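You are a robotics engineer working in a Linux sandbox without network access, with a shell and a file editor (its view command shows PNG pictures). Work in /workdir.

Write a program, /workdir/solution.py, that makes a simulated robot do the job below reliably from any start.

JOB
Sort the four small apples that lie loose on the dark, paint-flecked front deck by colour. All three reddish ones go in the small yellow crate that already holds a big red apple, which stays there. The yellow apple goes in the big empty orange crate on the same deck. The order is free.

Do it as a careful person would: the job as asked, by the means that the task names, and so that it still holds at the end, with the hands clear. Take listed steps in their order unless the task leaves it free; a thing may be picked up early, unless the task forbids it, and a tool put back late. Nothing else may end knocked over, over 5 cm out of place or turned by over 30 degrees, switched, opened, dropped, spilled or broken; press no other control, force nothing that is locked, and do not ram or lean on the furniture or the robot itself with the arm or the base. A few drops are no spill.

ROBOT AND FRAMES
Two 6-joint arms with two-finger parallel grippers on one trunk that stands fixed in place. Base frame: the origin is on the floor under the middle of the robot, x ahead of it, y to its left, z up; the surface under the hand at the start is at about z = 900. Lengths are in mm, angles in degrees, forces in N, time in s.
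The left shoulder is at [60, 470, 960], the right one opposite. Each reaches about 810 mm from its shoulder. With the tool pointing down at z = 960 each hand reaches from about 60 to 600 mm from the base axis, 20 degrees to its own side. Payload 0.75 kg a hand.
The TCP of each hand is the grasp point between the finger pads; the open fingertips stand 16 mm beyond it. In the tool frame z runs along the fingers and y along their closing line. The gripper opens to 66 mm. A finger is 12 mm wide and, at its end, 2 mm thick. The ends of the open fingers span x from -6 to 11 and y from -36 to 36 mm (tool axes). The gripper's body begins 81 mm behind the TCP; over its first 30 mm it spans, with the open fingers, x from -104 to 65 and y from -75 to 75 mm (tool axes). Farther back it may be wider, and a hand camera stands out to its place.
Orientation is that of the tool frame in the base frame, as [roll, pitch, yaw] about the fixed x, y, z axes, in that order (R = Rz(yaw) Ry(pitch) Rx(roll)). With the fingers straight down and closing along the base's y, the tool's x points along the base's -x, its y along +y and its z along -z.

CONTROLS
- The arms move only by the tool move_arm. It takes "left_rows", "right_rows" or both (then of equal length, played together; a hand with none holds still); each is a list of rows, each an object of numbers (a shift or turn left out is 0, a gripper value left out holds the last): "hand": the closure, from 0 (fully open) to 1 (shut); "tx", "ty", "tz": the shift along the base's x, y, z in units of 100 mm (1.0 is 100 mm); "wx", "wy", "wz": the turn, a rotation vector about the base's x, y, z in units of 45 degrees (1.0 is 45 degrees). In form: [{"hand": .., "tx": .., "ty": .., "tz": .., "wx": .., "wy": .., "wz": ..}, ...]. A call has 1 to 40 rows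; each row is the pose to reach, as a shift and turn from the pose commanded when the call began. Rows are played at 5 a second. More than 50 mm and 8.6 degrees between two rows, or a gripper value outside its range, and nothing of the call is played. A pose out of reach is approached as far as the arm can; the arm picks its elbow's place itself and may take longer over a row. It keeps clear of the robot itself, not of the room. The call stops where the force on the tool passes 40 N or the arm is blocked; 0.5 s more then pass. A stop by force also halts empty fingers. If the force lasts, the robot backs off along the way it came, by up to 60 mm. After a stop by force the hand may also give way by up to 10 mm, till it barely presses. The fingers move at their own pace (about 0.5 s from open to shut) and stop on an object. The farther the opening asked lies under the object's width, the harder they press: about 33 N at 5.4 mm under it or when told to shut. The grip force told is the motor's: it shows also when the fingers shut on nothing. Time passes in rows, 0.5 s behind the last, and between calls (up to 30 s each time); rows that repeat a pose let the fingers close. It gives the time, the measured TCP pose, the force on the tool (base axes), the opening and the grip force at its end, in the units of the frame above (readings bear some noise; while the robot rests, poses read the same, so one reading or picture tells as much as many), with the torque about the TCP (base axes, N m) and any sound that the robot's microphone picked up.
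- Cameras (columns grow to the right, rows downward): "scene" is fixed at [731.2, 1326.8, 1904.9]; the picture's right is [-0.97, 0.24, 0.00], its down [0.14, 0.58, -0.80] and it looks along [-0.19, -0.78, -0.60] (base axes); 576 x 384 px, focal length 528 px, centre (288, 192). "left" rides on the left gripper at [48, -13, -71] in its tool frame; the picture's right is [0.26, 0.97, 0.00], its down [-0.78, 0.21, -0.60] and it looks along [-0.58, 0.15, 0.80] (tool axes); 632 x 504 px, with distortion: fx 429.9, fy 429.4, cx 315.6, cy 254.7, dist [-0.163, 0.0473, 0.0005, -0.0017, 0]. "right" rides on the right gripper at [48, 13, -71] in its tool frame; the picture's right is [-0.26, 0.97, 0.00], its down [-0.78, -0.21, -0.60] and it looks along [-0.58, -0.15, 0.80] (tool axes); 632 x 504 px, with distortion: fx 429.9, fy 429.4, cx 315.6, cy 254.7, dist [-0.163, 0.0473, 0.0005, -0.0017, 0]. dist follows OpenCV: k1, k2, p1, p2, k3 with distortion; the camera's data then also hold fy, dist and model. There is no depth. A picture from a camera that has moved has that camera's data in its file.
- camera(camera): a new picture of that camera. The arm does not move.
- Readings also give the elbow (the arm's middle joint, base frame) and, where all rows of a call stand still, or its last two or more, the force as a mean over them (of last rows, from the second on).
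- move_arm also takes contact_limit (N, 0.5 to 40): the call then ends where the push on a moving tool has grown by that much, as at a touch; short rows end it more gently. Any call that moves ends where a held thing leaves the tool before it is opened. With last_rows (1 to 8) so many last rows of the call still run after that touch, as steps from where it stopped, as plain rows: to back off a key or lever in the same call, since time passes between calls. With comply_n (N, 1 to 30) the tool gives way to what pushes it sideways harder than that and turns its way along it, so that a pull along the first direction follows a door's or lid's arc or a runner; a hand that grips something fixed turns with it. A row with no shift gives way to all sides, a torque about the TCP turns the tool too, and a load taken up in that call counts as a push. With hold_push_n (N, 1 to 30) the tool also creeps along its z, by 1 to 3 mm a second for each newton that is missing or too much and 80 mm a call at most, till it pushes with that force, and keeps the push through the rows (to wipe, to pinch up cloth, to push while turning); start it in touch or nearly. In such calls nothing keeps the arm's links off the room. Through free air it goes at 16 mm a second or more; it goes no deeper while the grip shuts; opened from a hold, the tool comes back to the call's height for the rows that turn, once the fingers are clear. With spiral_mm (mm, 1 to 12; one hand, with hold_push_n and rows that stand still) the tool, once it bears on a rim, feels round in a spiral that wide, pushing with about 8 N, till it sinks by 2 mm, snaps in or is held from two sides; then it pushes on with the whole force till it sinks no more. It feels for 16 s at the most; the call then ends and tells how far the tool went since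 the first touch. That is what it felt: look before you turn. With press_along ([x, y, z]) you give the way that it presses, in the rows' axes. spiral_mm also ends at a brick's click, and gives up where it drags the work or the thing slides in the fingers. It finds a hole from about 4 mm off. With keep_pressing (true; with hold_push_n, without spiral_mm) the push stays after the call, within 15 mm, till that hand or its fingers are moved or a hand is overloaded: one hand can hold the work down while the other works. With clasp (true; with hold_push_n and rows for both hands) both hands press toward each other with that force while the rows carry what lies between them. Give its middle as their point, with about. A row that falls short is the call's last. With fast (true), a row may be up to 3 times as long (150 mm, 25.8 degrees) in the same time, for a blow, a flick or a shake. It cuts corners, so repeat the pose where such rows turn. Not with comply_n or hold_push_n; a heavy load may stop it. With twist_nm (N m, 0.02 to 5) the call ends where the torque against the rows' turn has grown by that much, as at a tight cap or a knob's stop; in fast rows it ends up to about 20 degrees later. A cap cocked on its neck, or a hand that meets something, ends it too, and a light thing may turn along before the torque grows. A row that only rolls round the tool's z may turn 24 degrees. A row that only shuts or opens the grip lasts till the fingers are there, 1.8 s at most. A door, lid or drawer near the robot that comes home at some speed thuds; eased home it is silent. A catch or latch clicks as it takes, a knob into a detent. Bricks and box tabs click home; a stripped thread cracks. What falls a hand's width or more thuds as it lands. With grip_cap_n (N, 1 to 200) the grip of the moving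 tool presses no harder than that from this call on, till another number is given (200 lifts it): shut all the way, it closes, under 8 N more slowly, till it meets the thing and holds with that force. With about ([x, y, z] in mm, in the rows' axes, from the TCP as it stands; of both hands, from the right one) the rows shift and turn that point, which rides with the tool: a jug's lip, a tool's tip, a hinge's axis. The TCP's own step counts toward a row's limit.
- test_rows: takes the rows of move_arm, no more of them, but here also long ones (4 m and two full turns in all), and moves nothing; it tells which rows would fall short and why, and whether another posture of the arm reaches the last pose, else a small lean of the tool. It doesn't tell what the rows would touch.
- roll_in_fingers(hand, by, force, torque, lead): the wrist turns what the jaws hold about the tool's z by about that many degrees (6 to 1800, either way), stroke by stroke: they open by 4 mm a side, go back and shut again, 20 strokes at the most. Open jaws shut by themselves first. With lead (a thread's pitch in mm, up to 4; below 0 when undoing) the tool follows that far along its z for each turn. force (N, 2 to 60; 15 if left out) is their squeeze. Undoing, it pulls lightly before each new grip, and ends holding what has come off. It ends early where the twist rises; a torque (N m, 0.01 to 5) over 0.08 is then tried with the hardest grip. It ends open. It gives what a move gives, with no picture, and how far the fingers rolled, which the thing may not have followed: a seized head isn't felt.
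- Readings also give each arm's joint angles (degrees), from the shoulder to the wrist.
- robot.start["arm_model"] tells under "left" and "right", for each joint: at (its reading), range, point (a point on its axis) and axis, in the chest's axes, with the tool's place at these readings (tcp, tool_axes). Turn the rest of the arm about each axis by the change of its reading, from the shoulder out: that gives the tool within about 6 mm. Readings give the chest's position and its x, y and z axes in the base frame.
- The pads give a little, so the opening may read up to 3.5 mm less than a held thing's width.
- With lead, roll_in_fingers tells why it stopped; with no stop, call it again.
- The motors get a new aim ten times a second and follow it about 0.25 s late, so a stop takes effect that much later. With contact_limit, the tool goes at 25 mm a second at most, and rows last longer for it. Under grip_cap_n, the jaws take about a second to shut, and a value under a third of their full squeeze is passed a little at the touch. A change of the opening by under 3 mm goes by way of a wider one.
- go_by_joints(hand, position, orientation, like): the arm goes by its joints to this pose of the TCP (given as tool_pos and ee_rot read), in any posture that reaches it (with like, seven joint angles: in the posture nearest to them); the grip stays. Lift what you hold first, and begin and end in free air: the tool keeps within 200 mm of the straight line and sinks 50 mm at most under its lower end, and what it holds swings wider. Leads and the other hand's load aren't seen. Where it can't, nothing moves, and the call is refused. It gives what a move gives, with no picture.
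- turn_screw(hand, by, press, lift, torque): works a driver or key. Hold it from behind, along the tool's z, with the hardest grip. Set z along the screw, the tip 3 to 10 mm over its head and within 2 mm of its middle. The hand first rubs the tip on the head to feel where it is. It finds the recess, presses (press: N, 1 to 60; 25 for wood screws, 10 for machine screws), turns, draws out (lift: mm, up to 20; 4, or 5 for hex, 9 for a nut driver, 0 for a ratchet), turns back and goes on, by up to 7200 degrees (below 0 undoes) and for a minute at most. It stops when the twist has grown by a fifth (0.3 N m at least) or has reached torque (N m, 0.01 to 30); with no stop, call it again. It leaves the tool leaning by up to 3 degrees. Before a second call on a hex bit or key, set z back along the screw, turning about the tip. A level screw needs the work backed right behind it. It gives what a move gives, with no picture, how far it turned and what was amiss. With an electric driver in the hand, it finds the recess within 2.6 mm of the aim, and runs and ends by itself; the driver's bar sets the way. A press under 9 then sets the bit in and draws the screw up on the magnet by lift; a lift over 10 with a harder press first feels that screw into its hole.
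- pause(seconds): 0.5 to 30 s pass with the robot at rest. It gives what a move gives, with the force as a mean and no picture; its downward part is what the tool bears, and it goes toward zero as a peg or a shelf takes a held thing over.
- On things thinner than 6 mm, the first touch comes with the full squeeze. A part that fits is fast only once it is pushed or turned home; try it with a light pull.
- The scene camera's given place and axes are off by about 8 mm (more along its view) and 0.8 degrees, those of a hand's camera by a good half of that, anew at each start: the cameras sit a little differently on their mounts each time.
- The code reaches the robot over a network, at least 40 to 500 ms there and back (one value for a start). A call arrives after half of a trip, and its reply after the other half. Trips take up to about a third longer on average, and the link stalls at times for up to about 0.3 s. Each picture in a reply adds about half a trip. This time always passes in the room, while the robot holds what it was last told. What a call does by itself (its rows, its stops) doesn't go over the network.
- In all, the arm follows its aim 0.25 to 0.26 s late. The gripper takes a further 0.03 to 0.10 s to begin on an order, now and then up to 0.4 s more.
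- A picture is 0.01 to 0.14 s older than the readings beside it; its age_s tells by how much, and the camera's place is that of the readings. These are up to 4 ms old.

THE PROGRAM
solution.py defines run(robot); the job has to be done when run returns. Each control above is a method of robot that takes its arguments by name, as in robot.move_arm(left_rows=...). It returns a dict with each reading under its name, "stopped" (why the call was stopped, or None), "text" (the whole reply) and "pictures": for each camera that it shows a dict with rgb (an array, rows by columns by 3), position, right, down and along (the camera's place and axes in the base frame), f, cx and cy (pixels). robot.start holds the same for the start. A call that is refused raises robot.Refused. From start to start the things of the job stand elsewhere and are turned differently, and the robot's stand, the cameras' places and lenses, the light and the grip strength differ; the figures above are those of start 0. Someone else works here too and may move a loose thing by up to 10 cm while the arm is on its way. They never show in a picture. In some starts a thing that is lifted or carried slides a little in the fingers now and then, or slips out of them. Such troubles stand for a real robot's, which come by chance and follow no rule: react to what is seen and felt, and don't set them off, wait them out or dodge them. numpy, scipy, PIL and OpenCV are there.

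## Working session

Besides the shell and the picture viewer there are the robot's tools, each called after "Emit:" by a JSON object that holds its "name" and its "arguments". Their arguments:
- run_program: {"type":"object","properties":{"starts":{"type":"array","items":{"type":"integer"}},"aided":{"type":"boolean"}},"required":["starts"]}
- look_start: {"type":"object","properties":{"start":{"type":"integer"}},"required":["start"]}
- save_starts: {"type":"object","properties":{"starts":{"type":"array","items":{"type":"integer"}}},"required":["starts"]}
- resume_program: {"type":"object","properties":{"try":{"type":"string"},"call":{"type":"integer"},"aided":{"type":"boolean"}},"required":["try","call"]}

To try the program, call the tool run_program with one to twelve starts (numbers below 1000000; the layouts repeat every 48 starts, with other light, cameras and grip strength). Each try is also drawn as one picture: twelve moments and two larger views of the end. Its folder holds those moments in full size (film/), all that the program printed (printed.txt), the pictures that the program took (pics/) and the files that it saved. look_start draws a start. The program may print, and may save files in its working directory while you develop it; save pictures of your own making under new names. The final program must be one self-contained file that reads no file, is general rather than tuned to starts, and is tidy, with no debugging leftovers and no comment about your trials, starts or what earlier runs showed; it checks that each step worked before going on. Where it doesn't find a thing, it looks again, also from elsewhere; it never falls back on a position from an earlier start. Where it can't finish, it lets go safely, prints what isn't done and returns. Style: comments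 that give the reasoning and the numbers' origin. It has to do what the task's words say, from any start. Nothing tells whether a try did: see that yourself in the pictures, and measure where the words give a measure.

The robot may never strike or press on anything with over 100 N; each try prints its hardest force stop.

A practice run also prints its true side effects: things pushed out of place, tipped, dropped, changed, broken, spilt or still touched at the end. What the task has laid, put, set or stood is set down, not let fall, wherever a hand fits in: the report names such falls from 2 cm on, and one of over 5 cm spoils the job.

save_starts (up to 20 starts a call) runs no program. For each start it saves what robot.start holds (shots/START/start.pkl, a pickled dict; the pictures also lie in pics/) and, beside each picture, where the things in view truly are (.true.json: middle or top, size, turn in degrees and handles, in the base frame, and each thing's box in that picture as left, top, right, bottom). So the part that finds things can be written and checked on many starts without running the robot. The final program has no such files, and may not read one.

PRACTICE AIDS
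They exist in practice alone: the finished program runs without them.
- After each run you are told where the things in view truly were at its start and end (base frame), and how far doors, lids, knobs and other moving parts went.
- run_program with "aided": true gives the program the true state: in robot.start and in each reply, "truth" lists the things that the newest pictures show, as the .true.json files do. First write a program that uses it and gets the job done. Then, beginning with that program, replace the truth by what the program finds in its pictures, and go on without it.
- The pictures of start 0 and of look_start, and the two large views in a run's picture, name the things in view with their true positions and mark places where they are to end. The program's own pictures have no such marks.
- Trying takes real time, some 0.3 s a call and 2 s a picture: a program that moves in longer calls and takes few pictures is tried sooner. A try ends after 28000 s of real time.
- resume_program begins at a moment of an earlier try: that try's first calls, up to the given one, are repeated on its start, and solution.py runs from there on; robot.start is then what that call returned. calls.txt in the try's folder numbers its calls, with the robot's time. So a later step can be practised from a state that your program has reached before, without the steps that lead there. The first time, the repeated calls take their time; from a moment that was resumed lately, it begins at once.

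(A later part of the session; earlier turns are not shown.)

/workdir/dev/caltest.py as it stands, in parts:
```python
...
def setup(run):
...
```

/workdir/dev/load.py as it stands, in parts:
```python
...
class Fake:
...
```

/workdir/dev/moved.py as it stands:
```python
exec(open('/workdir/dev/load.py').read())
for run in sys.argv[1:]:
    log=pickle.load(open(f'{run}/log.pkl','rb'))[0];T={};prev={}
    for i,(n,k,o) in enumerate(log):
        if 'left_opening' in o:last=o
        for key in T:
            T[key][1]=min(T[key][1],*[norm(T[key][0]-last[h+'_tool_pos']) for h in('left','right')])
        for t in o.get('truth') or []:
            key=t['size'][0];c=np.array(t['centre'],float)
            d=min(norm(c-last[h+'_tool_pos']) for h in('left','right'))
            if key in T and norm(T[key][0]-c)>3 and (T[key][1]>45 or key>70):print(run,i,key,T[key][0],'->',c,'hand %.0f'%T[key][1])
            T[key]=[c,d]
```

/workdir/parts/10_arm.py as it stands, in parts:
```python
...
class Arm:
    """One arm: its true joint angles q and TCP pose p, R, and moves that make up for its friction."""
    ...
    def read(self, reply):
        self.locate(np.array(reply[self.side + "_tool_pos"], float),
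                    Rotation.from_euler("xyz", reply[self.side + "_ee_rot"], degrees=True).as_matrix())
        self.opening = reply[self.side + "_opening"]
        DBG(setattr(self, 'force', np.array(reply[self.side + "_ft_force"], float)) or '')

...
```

Emit:
{"name": "run_program", "arguments": {"starts": [49,50,54,57,59,63,67,60,62,52], "aided": true}}

```text
start 49: the program ran to its end; ended at 418 s after 161 calls; force stops 1, the hardest at 40 N; side effects: none; picture: runs/012_start49/film.png
truly, at the start (base frame, mm): undersized apple middle [502.0, -78.0, 929.0], turned 161.0 degrees; yellow picking crate middle [729.0, -170.0, 942.0], turned 90.0 degrees; undersized apple middle [502.0, -302.0, 929.0], turned -71.0 degrees; undersized apple middle [532.0, -169.0, 931.0], turned 6.0 degrees; undersized apple middle [517.0, 39.0, 927.0], turned -83.0 degrees; crate middle [646.0, 463.0, 950.0], turned -179.0 degrees; apple middle [779.0, -271.0, 945.0], turned 90.0 degrees
truly, at the end (base frame, mm): undersized apple middle [741.0, -186.0, 936.0], turned 162.0 degrees; yellow picking crate middle [729.0, -170.0, 942.0], turned 90.0 degrees; undersized apple middle [658.0, -163.0, 936.0], turned -60.0 degrees; undersized apple middle [686.0, -252.0, 938.0], turned 25.0 degrees; undersized apple middle [606.0, 483.0, 934.0], turned -30.0 degrees; crate middle [646.0, 463.0, 950.0], turned -179.0 degrees; apple middle [779.0, -271.0, 945.0], turned 90.0 degrees
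the apple has slid by 5 mm in the fingers
the right arm: out of reach
All four apples are sorted.

start 50: the program ran to its end; ended at 394 s after 158 calls; force stops 1, the hardest at 40 N; side effects: juice apple on the floor; picture: runs/012_start50/film.png
truly, at the start (base frame, mm): undersized apple middle [412.0, -70.0, 929.0], turned 116.0 degrees; yellow picking crate middle [610.0, -170.0, 942.0], turned 90.0 degrees; undersized apple middle [394.0, -277.0, 929.0], turned -156.0 degrees; undersized apple middle [417.0, -163.0, 931.0], turned 174.0 degrees; undersized apple middle [408.0, 43.0, 927.0], turned 99.0 degrees; crate middle [635.0, 339.0, 950.0], turned 173.0 degrees; apple middle [660.0, -271.0, 945.0], turned 90.0 degrees
truly, at the end (base frame, mm): undersized apple middle [588.0, -190.0, 936.0], turned 111.0 degrees; yellow picking crate middle [610.0, -170.0, 942.0], turned 90.0 degrees; undersized apple middle [549.0, -244.0, 936.0], turned 176.0 degrees; undersized apple middle [575.0, -104.0, 938.0], turned -155.0 degrees; undersized apple middle [13.0, 1833.0, 26.0], turned -35.0 degrees; crate middle [635.0, 339.0, 950.0], turned 173.0 degrees; apple middle [660.0, -271.0, 945.0], turned 90.0 degrees
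the left arm: stopped in row 1 (left hand): the force on the tool passed its limit at 40 N (the readings are from after the stop); the commanded pose is now the measured one
All four apples are sorted.

start 54: the program ran to its end; ended at 390 s after 164 calls; force stops 0; side effects: none; picture: runs/012_start54/film.png
truly, at the start (base frame, mm): undersized apple middle [497.0, -171.0, 929.0], turned 73.0 degrees; yellow picking crate middle [729.0, -227.0, 942.0], turned 71.0 degrees; undersized apple middle [490.0, -380.0, 929.0], turned 90.0 degrees; undersized apple middle [470.0, -287.0, 931.0], turned 160.0 degrees; undersized apple middle [501.0, -46.0, 927.0], turned 70.0 degrees; crate middle [480.0, 249.0, 950.0], turned -10.0 degrees; apple middle [743.0, -338.0, 945.0], turned 71.0 degrees
truly, at the end (base frame, mm): undersized apple middle [743.0, -223.0, 936.0], turned 36.0 degrees; yellow picking crate middle [729.0, -227.0, 942.0], turned 71.0 degrees; undersized apple middle [681.0, -213.0, 936.0], turned -17.0 degrees; undersized apple middle [669.0, -295.0, 938.0], turned -176.0 degrees; undersized apple middle [525.0, 174.0, 934.0], turned 64.0 degrees; crate middle [480.0, 249.0, 950.0], turned -10.0 degrees; apple middle [743.0, -338.0, 945.0], turned 71.0 degrees
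All four apples are sorted.

start 57: the program ran to its end; ended at 424 s after 163 calls; force stops 0; side effects: none; picture: runs/012_start57/film.png
truly, at the start (base frame, mm): undersized apple middle [400.0, 7.0, 929.0], turned 53.0 degrees; yellow picking crate middle [683.0, -96.0, 942.0], turned 33.0 degrees; undersized apple middle [416.0, -212.0, 929.0], turned 148.0 degrees; undersized apple middle [407.0, -111.0, 931.0], turned -62.0 degrees; undersized apple middle [406.0, 128.0, 927.0], turned 128.0 degrees; crate middle [624.0, 473.0, 950.0], turned -100.0 degrees; apple middle [626.0, -193.0, 945.0], turned 33.0 degrees
truly, at the end (base frame, mm): undersized apple middle [707.0, -67.0, 936.0], turned 31.0 degrees; yellow picking crate middle [683.0, -96.0, 942.0], turned 33.0 degrees; undersized apple middle [640.0, -92.0, 936.0], turned 159.0 degrees; undersized apple middle [573.0, -111.0, 938.0], turned -119.0 degrees; undersized apple middle [578.0, 416.0, 934.0], turned 164.0 degrees; crate middle [624.0, 473.0, 950.0], turned -100.0 degrees; apple middle [626.0, -193.0, 945.0], turned 33.0 degrees
All four apples are sorted.

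start 59: the program ran to its end; ended at 407 s after 166 calls; force stops 0; side effects: none; picture: runs/012_start59/film.png
truly, at the start (base frame, mm): undersized apple middle [462.0, -11.0, 929.0], turned 83.0 degrees; yellow picking crate middle [692.0, -120.0, 942.0], turned 90.0 degrees; undersized apple middle [454.0, -257.0, 929.0], turned 21.0 degrees; undersized apple middle [465.0, -125.0, 931.0], turned 145.0 degrees; undersized apple middle [484.0, 97.0, 927.0], turned 56.0 degrees; crate middle [664.0, 383.0, 950.0], turned 0.0 degrees; apple middle [742.0, -221.0, 945.0], turned 90.0 degrees
truly, at the end (base frame, mm): undersized apple middle [703.0, -123.0, 936.0], turned 43.0 degrees; yellow picking crate middle [692.0, -120.0, 942.0], turned 90.0 degrees; undersized apple middle [641.0, -116.0, 936.0], turned 19.0 degrees; undersized apple middle [649.0, -202.0, 938.0], turned 28.0 degrees; undersized apple middle [604.0, 393.0, 934.0], turned 87.0 degrees; crate middle [664.0, 383.0, 950.0], turned 0.0 degrees; apple middle [742.0, -221.0, 945.0], turned 90.0 degrees
All four apples are sorted.

start 63: the program ran to its end; ended at 384 s after 165 calls; force stops 0; side effects: none; picture: runs/012_start63/film.png
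truly, at the start (base frame, mm): undersized apple middle [495.0, -14.0, 929.0], turned 61.0 degrees; yellow picking crate middle [710.0, -120.0, 942.0], turned 90.0 degrees; undersized apple middle [521.0, -243.0, 929.0], turned 32.0 degrees; undersized apple middle [489.0, -134.0, 931.0], turned 79.0 degrees; undersized apple middle [510.0, 119.0, 927.0], turned 81.0 degrees; crate middle [518.0, 360.0, 950.0], turned 2.0 degrees; apple middle [760.0, -221.0, 945.0], turned 90.0 degrees
truly, at the end (base frame, mm): undersized apple middle [632.0, -110.0, 937.0], turned 35.0 degrees; yellow picking crate middle [710.0, -120.0, 942.0], turned 90.0 degrees; undersized apple middle [697.0, -157.0, 935.0], turned -59.0 degrees; undersized apple middle [651.0, -205.0, 938.0], turned -92.0 degrees; undersized apple middle [510.0, 352.0, 934.0], turned -47.0 degrees; crate middle [518.0, 360.0, 950.0], turned 2.0 degrees; apple middle [760.0, -221.0, 945.0], turned 90.0 degrees
All four apples are sorted.

start 67: the program ran to its end; ended at 419 s after 173 calls; force stops 0; side effects: none; picture: runs/012_start67/film.png
truly, at the start (base frame, mm): undersized apple middle [340.0, 54.0, 929.0], turned -37.0 degrees; yellow picking crate middle [634.0, -20.0, 942.0], turned 49.0 degrees; undersized apple middle [344.0, -186.0, 929.0], turned 87.0 degrees; undersized apple middle [367.0, -67.0, 931.0], turned 11.0 degrees; undersized apple middle [363.0, 152.0, 927.0], turned -149.0 degrees; crate middle [518.0, 483.0, 950.0], turned 170.0 degrees; apple middle [605.0, -129.0, 945.0], turned 49.0 degrees
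truly, at the end (base frame, mm): undersized apple middle [633.0, -24.0, 934.0], turned -59.0 degrees; yellow picking crate middle [634.0, -21.0, 942.0], turned 49.0 degrees; undersized apple middle [571.0, 16.0, 934.0], turned -6.0 degrees; undersized apple middle [540.0, -64.0, 938.0], turned 69.0 degrees; undersized apple middle [545.0, 436.0, 934.0], turned -104.0 degrees; crate middle [518.0, 483.0, 950.0], turned 170.0 degrees; apple middle [605.0, -129.0, 945.0], turned 49.0 degrees
the apple has slid by 4 mm in the fingers
the apple isn't where it was
All four apples are sorted.

start 60: the program ran to its end; ended at 400 s after 166 calls; force stops 0; side effects: none; picture: runs/012_start60/film.png
truly, at the start (base frame, mm): undersized apple middle [465.0, -199.0, 929.0], turned 178.0 degrees; yellow picking crate middle [672.0, -281.0, 942.0], turned 77.0 degrees; undersized apple middle [459.0, -381.0, 929.0], turned 90.0 degrees; undersized apple middle [446.0, -295.0, 931.0], turned -104.0 degrees; undersized apple middle [468.0, 53.0, 927.0], turned 121.0 degrees; crate middle [472.0, 365.0, 950.0], turned 172.0 degrees; apple middle [697.0, -391.0, 945.0], turned 77.0 degrees
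truly, at the end (base frame, mm): undersized apple middle [598.0, -341.0, 936.0], turned 132.0 degrees; yellow picking crate middle [672.0, -281.0, 942.0], turned 77.0 degrees; undersized apple middle [664.0, -288.0, 936.0], turned 58.0 degrees; undersized apple middle [644.0, -203.0, 938.0], turned -165.0 degrees; undersized apple middle [523.0, 387.0, 934.0], turned 151.0 degrees; crate middle [472.0, 365.0, 950.0], turned 172.0 degrees; apple middle [697.0, -391.0, 945.0], turned 77.0 degrees
All four apples are sorted.

start 62: the program ran to its end; ended at 350 s after 154 calls; force stops 0; side effects: none; picture: runs/012_start62/film.png
truly, at the start (base frame, mm): undersized apple middle [436.0, -94.0, 929.0], turned 87.0 degrees; yellow picking crate middle [651.0, -170.0, 942.0], turned 90.0 degrees; undersized apple middle [423.0, -290.0, 929.0], turned 61.0 degrees; undersized apple middle [453.0, -180.0, 931.0], turned 90.0 degrees; undersized apple middle [462.0, 13.0, 927.0], turned 42.0 degrees; crate middle [537.0, 405.0, 950.0], turned -20.0 degrees; apple middle [701.0, -271.0, 945.0], turned 90.0 degrees
truly, at the end (base frame, mm): undersized apple middle [585.0, -248.0, 936.0], turned 23.0 degrees; yellow picking crate middle [651.0, -170.0, 942.0], turned 90.0 degrees; undersized apple middle [655.0, -101.0, 936.0], turned 70.0 degrees; undersized apple middle [658.0, -179.0, 938.0], turned 58.0 degrees; undersized apple middle [556.0, 459.0, 934.0], turned 85.0 degrees; crate middle [537.0, 405.0, 950.0], turned -20.0 degrees; apple middle [701.0, -271.0, 945.0], turned 90.0 degrees
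All four apples are sorted.

start 52: the program ran to its end; ended at 446 s after 169 calls; force stops 0; side effects: none; picture: runs/012_start52/film.png
truly, at the start (base frame, mm): undersized apple middle [417.0, -137.0, 929.0], turned 103.0 degrees; yellow picking crate middle [722.0, -198.0, 942.0], turned 55.0 degrees; undersized apple middle [444.0, -309.0, 929.0], turned 99.0 degrees; undersized apple middle [452.0, -222.0, 931.0], turned 90.0 degrees; undersized apple middle [425.0, -40.0, 927.0], turned -138.0 degrees; crate middle [663.0, 356.0, 950.0], turned 71.0 degrees; apple middle [705.0, -309.0, 945.0], turned 55.0 degrees
truly, at the end (base frame, mm): undersized apple middle [753.0, -189.0, 934.0], turned 34.0 degrees; yellow picking crate middle [722.0, -198.0, 942.0], turned 55.0 degrees; undersized apple middle [673.0, -144.0, 936.0], turned -121.0 degrees; undersized apple middle [661.0, -227.0, 938.0], turned 19.0 degrees; undersized apple middle [642.0, 286.0, 934.0], turned -104.0 degrees; crate middle [663.0, 356.0, 950.0], turned 70.0 degrees; apple middle [705.0, -309.0, 945.0], turned 55.0 degrees
the apple has slid by 6 mm in the fingers
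All four apples are sorted.
```

```bash
cd /workdir && cut -c1-250 runs/012_start50/dbg.txt | head -30; sed -n 36,75p runs/012_start50/calls.txt | cut -c1-160; grep -B3 -A8 -E "SETBACK|STOP" runs/012_start49/dbg.txt | cut -c1-250;  grep -B4 -A4 -E "SETBACK|STOP" runs/012_start67/dbg.txt | cut -c1-250; python dev/moved.py runs/012*
```

```text
#35 align 0y:46/48 0o:20/20 1y:24/24 2y:30/33 3y:33/34 4y:19/29 5o:6/6 6y:9/9 6o:14/15 7y:19/19 7o:11/11 8o:14/16
#35 calib [ 0.8  0.1 -0.2 -3.2  0.6  0.4  0.7  1.1  0.9 -0.1  0.1  0. ] [-0.8 -0.1 -0.   1.8 -0.4 -1.1  0.6  0.   0.2 -0.1 -0.3 -0. ] [array([ 609.8, -172. ,   89.7]), array([575.2, 419.8,  82.4])] TRUE [0.2 2.  0.3] [ 59.8 -80.8 -89.4]
#36 map y[409.  44.  30.]±5 r[413. -71.  32.]±5 r[ 416. -166.   33.]±5 r[ 393. -283.   32.]±7 b@y[ 664. -272.   41.]±8
#40 plan left yellow [408.4  42.8  29.4] 29.6 snug False slant 0.4 cost 0.0 0.3 q [-50.  37.  60.  -1.  76.   9.] TRUE 58.0 [-0.4  0.2  0.6] narrow@93
#46   seen [ 3.1 -0.3 57.8] 29.4 98.9 1.1 room 15.5 off [ 0.1  0.9 -0.1]
#48   seen [ 2.3  0.6 35.1] 29.4 96.5 3.5 room 15.5 off [-0.6  0.4 -1. ]
#51   grip 55.0 [-0.4  0.6 -0.8] [ 4.2 -5.2 10.6]
#52   held  RELERR [460.7 146.8   0.5] tilt 4
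#58   put 0.0 gap 22.2 22.2 spot [608.2 517.6 933.8] tip 0.2 lean 6.9 q [ 5. 37. 58. -0. 77. -0.] 212.6 55.0
#59   hover [ 3.1  1.  30. ]
#61   down  [ 4.   1.1 49.5] [-16.8  -1.2  36.1] 44.0 RELERR [-217.  -121.8   45.1] tilt 9
#62   STOP stopped in row 1 (left hand): the force on the tool passed its limit at 40 N (the readings are from  [ 5.5 32.9 57.7 -0.  76.5 -0.3] 211.0 [-2.4 -0.4  0.9]
#62 SETBACK the left arm: stopped in row 1 (left hand): the force on the tool passed its limit at 40 N (the readings are from after the stop); the commanded pose is now the measured one [(array([616. , 523.1, 982. ]), array([-2.4, -0.4,  0.9])), (arr
#63 map r[413. -71.  32.]±5 r[ 416. -166.   33.]±5 r[ 393. -283.   32.]±7 b@y[ 664. -272.   41.]±8 y@o[612. 519.  30.]±10
#69 plan right red [ 392.9 -278.1   33. ] 31.5 snug False slant 1.9 cost 0.0 0.0 q [ 30.   9. 104.  -0.  67.  -1.] TRUE 61.0 [ 1.1  1.1 -0.7] narrow@51
#74   seen [ 5.1  2.1 59.9] 33.6 100.0 0.0 room 19.7 off [ 2.9 -0.6  2.1]
#76   seen [ 5.3  2.  37.9] 33.8 96.9 0.0 room 19.7 off [ 3.3 -0.2  2.1]
#79   grip 56.1 [ 2.5  1.9 -0.6] [ 2.5  1.6 11.2]
#80   held  RELERR [-0.6 -2.1 -1.5] tilt 0
#85   put 0.0 gap 15.7 16.4 spot [ 550.3 -245.8  935.4] tip 0.3 lean 0.5 q [24. 42. 50.  0. 89. 21.] 194.6 55.9
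#86   hover [ 0.8 -0.7 -0.9]
#88   down  [ 1.1 -1.5  2.4] [-29.7 -12.4  -0.8] 55.9 RELERR [-2.4  1.1 -1.8] tilt 0
#94 map r[413. -71.  32.]±5 r[ 416. -166.   33.]±5 r@y[ 547. -247.   33.]±4 b@y[ 664. -272.   41.]±8 y@o[612. 519.  30.]±10
#97 plan right red [412.3 -71.9  32.4] 31.6 snug False slant 0.7 cost 0.4 0.1 q [48. 28. 77.  0. 62. -5.] TRUE 60.0 [-0.3  1.9 -0.1] narrow@91
#103   seen [ 3.9  2.3 57.9] 33.1 97.3 2.7 room 19.2 off [ 2.6 -0.5  0.6]
#105   seen [ 4.2  2.2 36.9] 33.1 96.5 0.4 room 19.2 off [ 2.1 -0.7  1.2]
#108   grip 54.6 [ 0.4  1.1 -0.3] [1.  1.9 8.2]
#109   held  RELERR [-3.2 -4.6 -0.8] tilt 0
#114   put 0.3 gap 15.5 15.8 spot [ 591.8 -186.1  935.4] tip 1.7 lean 15.2 q [ 27.  45.  45.   5.  76. -22.] 178.6 54.6
#115   hover [ 1.1 -1.8 -0.4]
36 110.5 s camera
37 119.3 s move_arm
38 123.3 s move_arm
39 126.7 s move_arm
40 126.8 s camera
41 140.5 s move_arm
42 143.5 s move_arm
43 143.6 s camera
44 143.7 s camera
45 151.0 s move_arm
46 151.1 s camera
47 152.3 s move_arm
48 152.4 s camera
49 153.7 s move_arm
50 155.1 s move_arm
51 156.6 s move_arm
52 156.7 s camera
53 156.8 s camera
54 159.4 s move_arm
55 163.2 s move_arm
56 165.0 s move_arm
57 165.1 s camera
58 165.3 s camera
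59 172.5 s move_arm
60 174.1 s move_arm
61 174.2 s camera
62 175.3 s move_arm
63 175.4 s camera
64 183.1 s move_arm
65 184.9 s move_arm
66 188.7 s move_arm
67 192.5 s move_arm
68 194.2 s move_arm
69 194.2 s camera
70 206.7 s move_arm
71 206.8 s camera
72 207.0 s camera
73 213.5 s move_arm
74 213.6 s camera
75 214.8 s move_arm
#48   grip 56.8 [2.4 0.4 6.6] [ 19.1 -17.    1.3]
#49   held  RELERR [-3.2  0.6  1. ] tilt 4
#55   put 1.3 gap 21.7 21.8 spot [568.7 523.5 932.9] tip 0.0 lean 23.9 q [ 6. 19. 91.  0. 46. -1.] 270.3 55.7
#55 SETBACK the apple has slid by 5 mm in the fingers [ 558.8  522.6 1062.3] [18.2  0.9  4.1] 55.7
#59   put 1.2 gap 31.6 31.6 spot [608.6 482.5 932.9] tip 0.0 lean 23.8 q [ 1. 26. 78.  0. 51. -0.] 247.5 55.7
#60   hover [-1.3 -1.  -2. ]
#62   down  [-0.8 -0.9 -0.3] [ 3.  -0.2  6.1] 55.7 RELERR [1.1 0.6 2.4] tilt 5
#68 map r[504. -85.  32.]±6 r[ 503. -308.   32.]±7 r[ 532. -171.   34.]±5 y@o[609. 481.  29.]±4 b@y[ 785. -274.   42.]±8
#72 plan right red [500.7 -78.4  32.2] 31.5 snug False slant 1.6 cost 5.7 2.5 q [ 48.  26.  91. -46.  27.  61.] TRUE 60.0 [1.3 0.4 0. ] narrow@89
#78   seen [-4.3 -1.8 64.1] 32.3 95.4 4.6 room 17.7 off [-0.9  0.3 -1. ]
#80   seen [ 0.  -2.4 37.1] 34.3 88.1 11.9 room 17.7 off [-0.8  0.4  0.3]
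#83   grip 52.6 [ 0.5  0.7 -0.2] [-2.   1.4  6.1]
--
#147   put 3.1 gap 9.9 9.9 spot [ 685.3 -253.6  938.2] tip 3.8 lean 26.3 q [  22.   52.   34.  -10.   69. -157.] 146.0 62.7
#148   hover [-1.5  0.2 -9.1]
#150   down  [0.3 0.2 1.2] [-16.9  -6.8  -0.7] 62.7 RELERR [-1.4 -1.   1.6] tilt 1
#153   STOP stopped in row 1 (right hand): the force on the tool passed its limit at 40 N (the readings are from [  21.8   47.9   34.2  -10.    69.8 -156.7] 146.6 [25.   9.4  6.6]
#154   loose? 57.0
#156   STOP out of reach [ 22.2  43.   13.4  -9.2  79.1 -98.4] 94.0 [ 0.2 -0.4  0.3]
#156 SETBACK the right arm: out of reach [(array([ 294.7,  470.9, 1187.7]), array([10.9, -0.1,  8.9])), (array([ 664. , -257. , 1164.4]), array([ 0.2, -0.4,  0.3]))]
#157 map y@o[608. 482.  29.]±4 r@y[ 744. -188.   32.]±4 r@y[ 660. -162.   31.]±6 r@y[ 686. -253.   35.]±10 b@y[ 783. -275.   42.]±14
#161 map y@o[607. 483.  29.]±4 r@y[ 744. -188.   32.]±4 r@y[ 660. -162.   31.]±6 r@y[ 686. -253.   35.]±10 b@y[ 783. -275.   42.]±14
#161 real time 861.4
#77   seen [ 4.  -0.  37.1] 32.3 100.0 0.0 room 16.1 off [0.4 0.7 1.3]
#80   grip 54.0 [-2.1  0.  -4.2] [1.7 1.6 5.9]
#81   held  RELERR [-1.8 -1.1 -0.1] tilt 0
#87   put 11.1 gap 7.1 6.4 spot [649.6  -3.5 935.1] tip 45.6 lean 59.6 q [ 39.  59.  36.  -8.  26. -10.] 112.4 54.0
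#87 SETBACK the apple has slid by 4 mm in the fingers [ 649.3   -2.9 1042.9] [-23.  -19.4  -3.2] 54.0
#91   put 10.9 gap 6.5 6.5 spot [654.1 -13.1 935.1] tip 44.1 lean 57.8 q [ 40.  59.  36. -20.  30.   2.] 114.3 54.0
#92   hover [-0.1 -0.4 -3. ]
#94   down  [-0.7  0.   3.9] [-16.1 -16.9   4. ] 54.0 RELERR [-4.5 -3.3 -3. ] tilt 44
#101 map r[367. -62.  34.]±4 r[ 343. -180.   32.]±4 y@o[542. 437.  29.]±4 b@y[ 608. -129.   42.]±4 r@y[632. -24.  31.]±4
--
#121   put 12.1 gap 7.1 6.5 spot [582.   25.3 943.2] tip 48.9 lean 48.9 q [40. 52. 41. 18. 40. 62.] 141.6 56.2
#122   hover [-0.6 -1.5 -4.1]
#124   down  [-0.9 -1.7 -2.7] [-4.  -3.   1.5] 56.2 RELERR [-1.5  2.2 -0.5] tilt 48
#130 map r[367. -62.  34.]±4 r@o[570. 500.  29.]±52 y@o[542. 437.  29.]±4 r@y[570.  13.  32.]±4 b@y[ 608. -129.   42.]±4 r@y[632. -24.  31.]±4
#134 SETBACK the apple isn't where it was [(array([ 563.6,  512.6, 1042.5]), array([-18.2,  -4. ,  -5.7])), (array([ 300.1, -471.2, 1183.5]), array([10.3,  1.6,  8.1]))]
#135 map r[367. -62.  34.]±4 y@o[544. 438.  29.]±3 r@y[570.  13.  32.]±4 b@y[ 608. -129.   42.]±4 r@y[632. -24.  31.]±4
#139 plan right red [368.6 -64.6  32.6] 34.2 snug True slant 1.2 cost 10.9 0.9 q [  58.   29.   75.  -15.   71. -104.] TRUE 66.0 [-1.6 -2.4  1.6] narrow@65
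#147   seen [ 5.8  1.5 59.2] 32.3 100.0 0.0 room 17.6 off [-2.2  1.6  0.2]
#149   seen [ 6.8  1.8 37.2] 32.2 100.0 0.0 room 17.6 off [-3.3  2.4  0.1]
runs/012_start50 64 58.0 [ 611.  519. 1027.] -> [  49. 1805.   28.] hand 47
runs/012_start50 65 58.0 [  49. 1805.   28.] -> [  13. 1833.   26.] hand 1784
```

View /workdir/runs/012_start50/film.png

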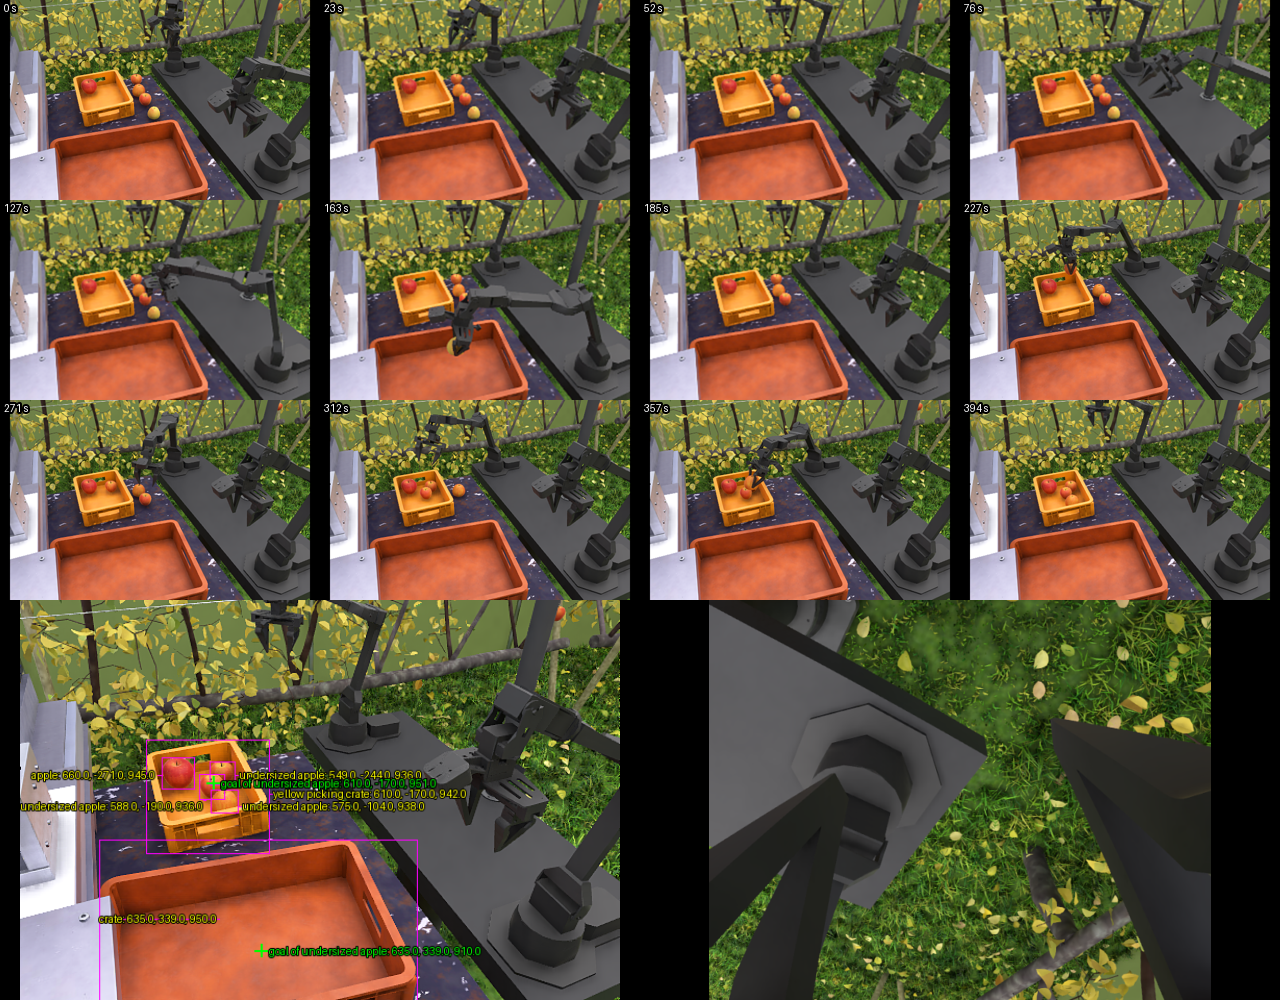

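```bash
cd /workdir && python dev/caltest.py 012_start50 | cut -c1-200; python - <<'EOF'
import cv2
im=cv2.imread('/workdir/g.png');cv2.imwrite('/workdir/g.png',im[504:])
EOF
for d in runs/012*; do echo $d; grep -E '^.*(align|calib)' $d/dbg.txt | sed 's/array//g'; done
```

```text
012_start50
right [array([ 47.,  13.,  45.,   2.,  99., 124.]), array([  46.,   -1.,   85.,  -41.,   56., -122.]), array([ 31., -10.,  99.,  -0.,  32., 148.]), array([ 11.,  -1.,  83.,  40.,  56., 103.])] [ 0.   
left [array([-21.,  -9.,  54.,  -0., 102., -90.]), array([  26.,  -23.,   95.,  -39.,   67., -128.]), array([ -51.,  -26.,  109.,   -0.,   42., -146.]), array([-34., -24.,  97.,  38.,  65., 159.])] [ 
   align 0y:46/48 0o:20/20 1y:24/24 2y:30/33 3y:33/34 4y:29/29 5o:6/6 6y:9/9 6o:14/15 7y:19/19 7o:11/11 8o:14/16
15.562938213348389 [ 0.7  0.1 -0.2 -3.2  0.6  0.4  0.5  1.2  1.3 -0.1  0.1  0. ] [-0.8 -0.1 -0.1  1.8 -0.4 -1.1  0.5  0.1  0.1 -0.1 -0.3 -0. ]
runs/012_start49
#31 align 0y:47/47 0o:38/40 1y:22/23 2y:28/28 3y:32/33 4y:25/29 5o:25/27 6y:13/13 6o:35/36 7o:19/20 8o:26/26
#31 calib [-0.1 -0.2 -0.1 -0.8  1.7  3.9  2.6  1.3 -0.3 -0.1 -0.2  0.1] [-0.1 -0.1 -0.  -0.7 -2.1  0.2 -3.1  1.4  1.4  0.1 -0.4  0. ] [([ 728.8, -172.7,   89.7]), ([648.6, 460.3, 180.5])] TRUE [0.2 2.7 0.3] [-2.6  2.7  0.5]
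runs/012_start50
#35 align 0y:46/48 0o:20/20 1y:24/24 2y:30/33 3y:33/34 4y:19/29 5o:6/6 6y:9/9 6o:14/15 7y:19/19 7o:11/11 8o:14/16
#35 calib [ 0.8  0.1 -0.2 -3.2  0.6  0.4  0.7  1.1  0.9 -0.1  0.1  0. ] [-0.8 -0.1 -0.   1.8 -0.4 -1.1  0.6  0.   0.2 -0.1 -0.3 -0. ] [([ 609.8, -172. ,   89.7]), ([575.2, 419.8,  82.4])] TRUE [0.2 2.  0.3] [ 59.8 -80.8 -89.4]
runs/012_start52
#34 align 0y:45/48 0o:47/48 1y:13/16 2y:26/29 2o:7/7 3y:37/39 3o:5/5 4y:30/38 4o:8/8 5o:24/24 6y:12/15 6o:29/34 7y:21/24 7o:10/11 8y:12/13 8o:35/35
#34 calib [-0.3  0.1 -0.3  1.   1.7  2.6  4.2 -0.5 -0.8  0.2  0.   0.1] [-1.7  0.1  0.7  4.4 -2.  -0.8 -4.2  1.2  4.8 -0.2 -0.4 -0. ] [([ 721.3, -197.3,   54.8]), ([661.3, 357.8,  70.5])] TRUE [ 0.7 -0.7  0.2] [ 1.7 -1.8  0.5]
runs/012_start54
#31 align 0y:47/48 0o:35/35 1y:9/9 2y:40/40 3y:38/39 4y:43/44 5o:27/28 6y:18/18 6o:19/22 7y:21/21 7o:18/18 8o:19/19
#31 calib [-0.1  0.1 -0.8  2.1 -1.5 -1.2 -2.9 -4.7 -1.6  0.  -0.2 -0. ] [ 1.3 -0.1  0.5 -2.3  0.8 -4.5  3.1  2.6  4.1 -0.1  0.1 -0.1] [([ 734.7, -222.3,   71.3]), ([479.3, 251.9, 171.1])] TRUE [-5.7 -4.7 -0.3] [ 0.7 -2.9 -1.1]
runs/012_start57
#35 align 0y:41/41 0o:40/41 1y:25/25 2y:36/37 3y:43/44 3o:6/6 4y:35/35 4o:6/6 5y:14/14 5o:28/28 6y:19/19 6o:28/28 7o:23/23 8o:22/23
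#35 calib [-0.5 -0.1  0.1  0.4 -0.1  1.4  1.6  0.9  0.7  0.1  0.   0. ] [ 0.2 -0.5 -0.3 -1.7 -0.1 -1.4 -0.   0.8 -2.5 -0.3 -0.1 -0. ] [([687.3, -97.9,  33.1]), ([628.4, 471.5,  80. ])] TRUE [-4.3  1.9 -0.1] [-4.4  1.5  0. ]
runs/012_start59
#36 align 0y:48/48 0o:38/42 1y:26/26 2y:27/28 2o:9/9 3y:29/31 3o:8/8 4y:31/33 4o:7/7 5y:22/22 5o:36/36 6y:18/18 6o:29/30 7y:9/10 7o:28/28 8y:13/13 8o:27/28
#36 calib [-1.3 -0.4  0.   3.6  0.6  0.7  1.4 -1.2  0.1 -0.2 -0.1  0. ] [-0.  -0.1 -0.1  0.6 -1.6  4.3 -3.2  2.3 -0.7  0.1 -0.1  0.1] [([ 693.4, -118.5,   89.6]), ([667.5, 385.3, 179.4])] TRUE [-1.4 -1.5  0.4] [-3.5 -2.3  0.6]
runs/012_start60
#35 align 0y:24/46 0o:41/45 1y:9/10 2y:34/35 3y:30/31 4y:22/27 5o:34/34 6o:14/14 7y:18/18 7o:10/10 8o:16/16
#35 calib [ 0.3 -0.2 -0.1 -0.7  0.9 -1.8  2.6 -1.5 -0.3 -0.2 -0.2 -0. ] [-1.8  0.   0.4  5.3 -2.2 -0.8 -5.6  0.4  4.1  0.1  0.1 -0. ] [([ 674. , -281.8,   76.5]), ([472.3, 368.6, 171.9])] TRUE [-2.   0.8  0.5] [-0.3 -3.6  0.1]
runs/012_start62
#29 align 0y:46/48 0o:35/35 1y:11/12 2y:27/29 3y:26/28 4y:34/35 5o:32/33 6y:11/12 6o:19/21 7y:24/24 7o:6/7 8o:29/30
#29 calib [-1.4 -0.  -0.2  3.8  1.5  1.2  1.8 -0.9  1.4 -0.5 -0.   0. ] [-1.1 -0.1 -0.2  3.  -2.9 -1.  -4.9 -0.1 -1.6 -0.1 -0.3 -0. ] [([ 652.4, -169.9,   89.4]), ([542.3, 406.4, 160. ])] TRUE [-1.4 -0.1  0.6] [-5.3 -1.4 -0. ]
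runs/012_start63
#36 align 0y:37/39 0o:41/43 1y:28/31 1o:4/4 2y:30/32 3y:35/35 3o:5/5 4y:21/28 5o:29/30 6y:20/20 6o:18/18 7y:22/22 7o:16/17 8o:20/22
#36 calib [ 0.2  0.  -0.1 -0.7 -0.8 -1.1  0.  -1.  -0.7  0.3 -0.1 -0. ] [ 0.6  0.3  0.1 -2.  -1.6  1.6 -4.2  3.9  6.1  0.   0.   0. ] [([ 713.2, -119.3,   90.1]), ([519.6, 361.1,   2.5])] TRUE [-3.2 -0.7 -0.1] [-1.6 -1.1 -0.5]
runs/012_start67
#35 align 0y:48/48 0o:43/46 1y:24/24 2y:38/38 2o:6/6 3y:38/39 3o:6/6 4y:40/40 4o:8/8 5y:18/18 5o:10/14 6y:25/25 6o:19/20 7y:9/9 7o:19/19 8o:16/18
#35 calib [-0.3 -0.1 -0.4  1.3 -0.3  1.2 -1.1 -1.2 -0.8  0.1  0.2  0. ] [ 1.2  0.4 -0.4 -3.4  2.6  3.1  4.4  1.5  2.7 -0.1 -0.2  0.1] [([634.6, -17.9,  48.8]), ([515.3, 483.4, 170.3])] TRUE [-0.6 -2.1  0.2] [ 2.7 -0.4 -0.3]
```

View /workdir/g.png

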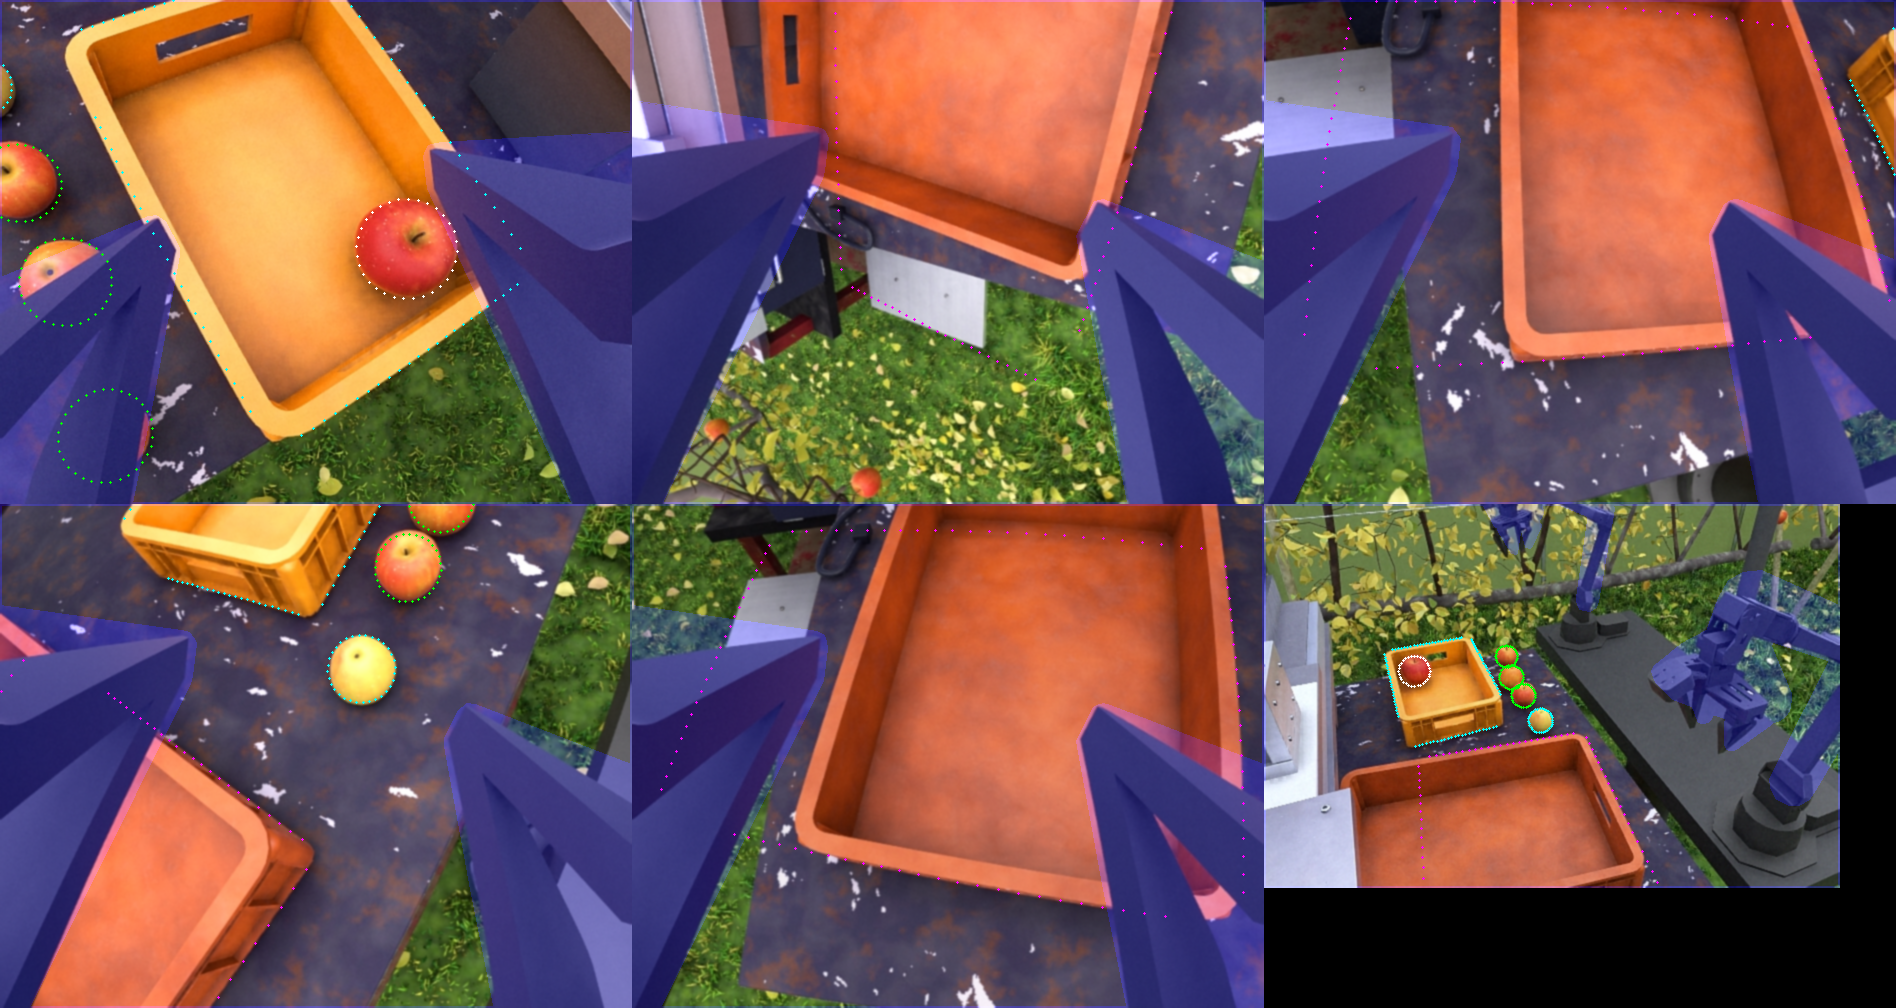

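```bash
cd /workdir && cat > /tmp/a.py <<'EOF'
exec(open('/workdir/dev/caltest.py').read().split("if __name__")[0])
job,looks,T=setup('012_start50')
L=[v for a in looks for v,q in looks[a]]
for x,y in[(120,140),(210,320),(80,50),(380,370)]:print(L[3].rgb[y,x],L[3].tint[y,x].round(2))
log=pickle.load(open('runs/012_start49/log.pkl','rb'))[0]
a=Arm(Fake(log[0][2]),'right')
for i in range(150,160):
    n,k,o=log[i]
    if n=='camera':continue
    a.read(o);print(i,n,a.q,a.p,o['right_opening'],o['right_ft_force']);print('   ',o['text'].split('time_s')[0][:500])
    for r in k.get('right_rows',[]):print('      ',np.array(list(r.values()))[:6]*[100,100,100,45,45,45])
EOF
python /tmp/a.py
```

```text
[254.8 207.8 121.3] 0.48
[254.4 211.9 122.4] 0.49
[252.6 212.  121.6] 0.5
[253.9 201.8  99.7] 0.52
151 move_arm [  22.1   52.    34.2   -9.2   67.7 -160.5] [ 683.  -248.9  940.1] 65.9 [-31.7, -12.7, -5.4]
    
       [0. 0. 0. 0. 0. 0.]
152 move_arm [  22.    48.2   32.6   -9.    69.3 -160.8] [ 682.  -250.7  991.7] 65.9 [-2.1, -0.7, -8.0]
    
       [-0.5 -0.4 45.7  1.4 -3.5 -0.1]
       [-1.2 -0.8 53.7  1.6 -4.  -0.1]
       [-2.  -1.2 61.7  1.9 -4.6 -0.2]
       [-2.9 -1.6 69.7  2.1 -5.1 -0.2]
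       [-3.9 -2.1 77.7  2.3 -5.6 -0.2]
153 move_arm [  22.    48.    34.3   -9.2   68.  -160.6] [ 682.1 -250.7  985. ] 57.0 [25.0, 9.4, 6.6]
    
       [0. 0. 0. 0. 0. 0.]
154 move_arm [  22.    47.7   30.8   -8.8   70.3 -160.9] [ 682.1 -249.9 1008.1] 57.0 [-11.8, -4.9, -2.8]
    
       [-0.1  2.3 11.2  0.4 -0.7  0.2]
155 move_arm [  22.    47.7   31.    -9.    70.2 -161. ] [ 682.1 -249.8 1008.1] 65.9 [-2.4, -1.8, 0.7]
    
       [0. 0. 0. 0. 0. 0.]
156 move_arm [  22.4   43.1   13.4   -8.4   77.4 -102.3] [ 664.5 -252.2 1166.3] 65.9 [0.2, -0.4, 0.3]
    
       [-2.  -0.9 25.3  0.8 -1.9 -0. ]
       [-4.9 -2.1 50.5  1.6 -3.8 -0.1]
       [-8.  -3.4 68.5  2.1 -5.1 -0.1]
       [-7.5 -4.  74.4  4.5 -5.5 -3. ]
       [-7.  -4.6 80.3  6.9 -6.  -5.8]
       [ -8.2  -4.3  91.   11.6  -6.3 -11.3]
       [ -9.7  -4.1 101.8  16.4  -6.6 -16.7]
       [-11.3  -3.9 112.5  21.3  -6.7 -22. ]
       [-13.   -3.8 123.2  26.2  -6.7 -27.3]
       [-14.9  -3.8 133.9  31.2  -6.6 -32.5]
       [-17.   -3.8 144.5  36.3  -6.4 -37.6]
       [-19.3  -3.9 155.2  41.4  -6.  -42.6]
       [-21.7  -4.1 165.8  46.6  -5.5 -47.6]
       [-24.3  -4.4 176.4  51.8  -4.8 -52.6]
       [-27.   -4.7 187.   57.   -3.9 -57.4]
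       [-30.   -5.  197.5  62.3  -2.9 -62.2]
158 go_by_joints [  22.3   41.7   18.    -8.4   75.4 -102.1] [ 665.6 -251.5 1156.4] 65.9 [9.2, 5.0, 5.4]
    
159 move_arm [  14.8   14.4   32.4   -5.3   88.9 -102.2] [ 538.5 -362.9 1299. ] 65.9 [4.6, 1.5, 8.7]
    
       [-7.5 -4.2 27.6  1.  -2.6 -0. ]
       [-21.5 -15.1  62.2   2.3  -5.   -0.6]
       [-35.1 -25.4  91.3   3.3  -7.   -1. ]
       [-50.2 -35.9 119.4   4.3  -9.   -1.4]
       [-66.6 -46.6 146.5   5.3 -11.1  -1.8]
       [-84.3 -57.4 172.4   6.2 -13.1  -2.2]
       [-103.2  -68.3  197.2    7.2  -15.2   -2.6]
       [-123.3  -79.2  220.8    8.1  -17.2   -3. ]
       [-144.6  -90.1  243.2    9.   -19.3   -3.3]
       [-166.9 -100.8  264.3    9.8  -21.3   -3.7]
       [-190.3 -111.4  284.    10.7  -23.4   -4. ]
       [-171.9 -108.1  258.6    9.2  -19.2   -4.4]
       [-155.2 -105.4  232.3    7.8  -15.    -4.8]
       [-141.6 -106.4  198.8    6.    -9.1   -5.5]
       [-131.1 -108.5  164.5    4.3   -3.2   -6.2]
       [-123.8 -111.7  129.9    2.7    2.7   -6.9]
```

```bash
cd /workdir && cat > /tmp/a.py <<'EOF'
exec(open('/workdir/dev/caltest.py').read().split("if __name__")[0])
log=pickle.load(open('runs/012_start49/log.pkl','rb'))[0]
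for i in (153,156):print(log[i][2]['stopped'],'|',[l for l in log[i][2]['text'].split('\n') if not l.startswith(('left_','right_','chest'))])
im=cv2.imread('g.png')[:504,:632]
cv2.imwrite('g.png',cv2.resize(im,None,fx=1.6,fy=1.6))
EOF
python /tmp/a.py; python dev/truecal.py 012_start50 | grep -A6 "50 right" | cut -c1-200
```

```text
stopped in row 1 (right hand): the force on the tool passed its limit at 40 N (the readings are from after the stop); the commanded pose is now the measured one | ['time_s: 398.8', "right joints allow a turn about the tool's z of: [330.0, -10.0]", 'stops so far: 1, the hardest at 40 N', 'stopped in row 1 (right hand): the force on the tool passed its limit at 40 N (the readings are from after the stop); the commanded pose is now the measured one']
None | ['time_s: 404.4', 'right hand out of reach, approached as far as the arm can: row 13 (row 13: the arm is stretched; short by 6.0 mm and 3.0 degrees)', "right joints allow a turn about the tool's z of: [270.0, -70.0]", 'stops so far: 1, the hardest at 40 N']
012_start50 right 
 online [ 0.8  0.1 -0.2 -3.2  0.6  0.4  0.7  1.1  0.9 -0.1  0.1  0. ] 
 true   [ 1.1  0.3  0.  -3.4  0.4  0.5  1.6  1.   3.5 -0.2  0.3  0. ] mount [ 0.6  4.8 -0.3] [-0.3  0.2  0.6]
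   9 [ 47  13  45   2  99 124] edges 24 0.8 [(61, '2.2'), (66, '1.8'), (60, '1.4')]  tcp err [ 0.3  2.3 -0. ]
   14 [  46   -1   85  -41   56 -122] edges 39 0.8 [(66, '2.2'), (60, '2.5')]  tcp err [0.1 2.9 0. ]
   18 [ 31 -10  99   0  32 148] edges 33 0.4 []  tcp err [ 0.2  2.4 -0.4]
   20 [ 11  -1  83  40  56 103] edges 29 0.7 []  tcp err [ 0.8  2.1 -0.7]
```

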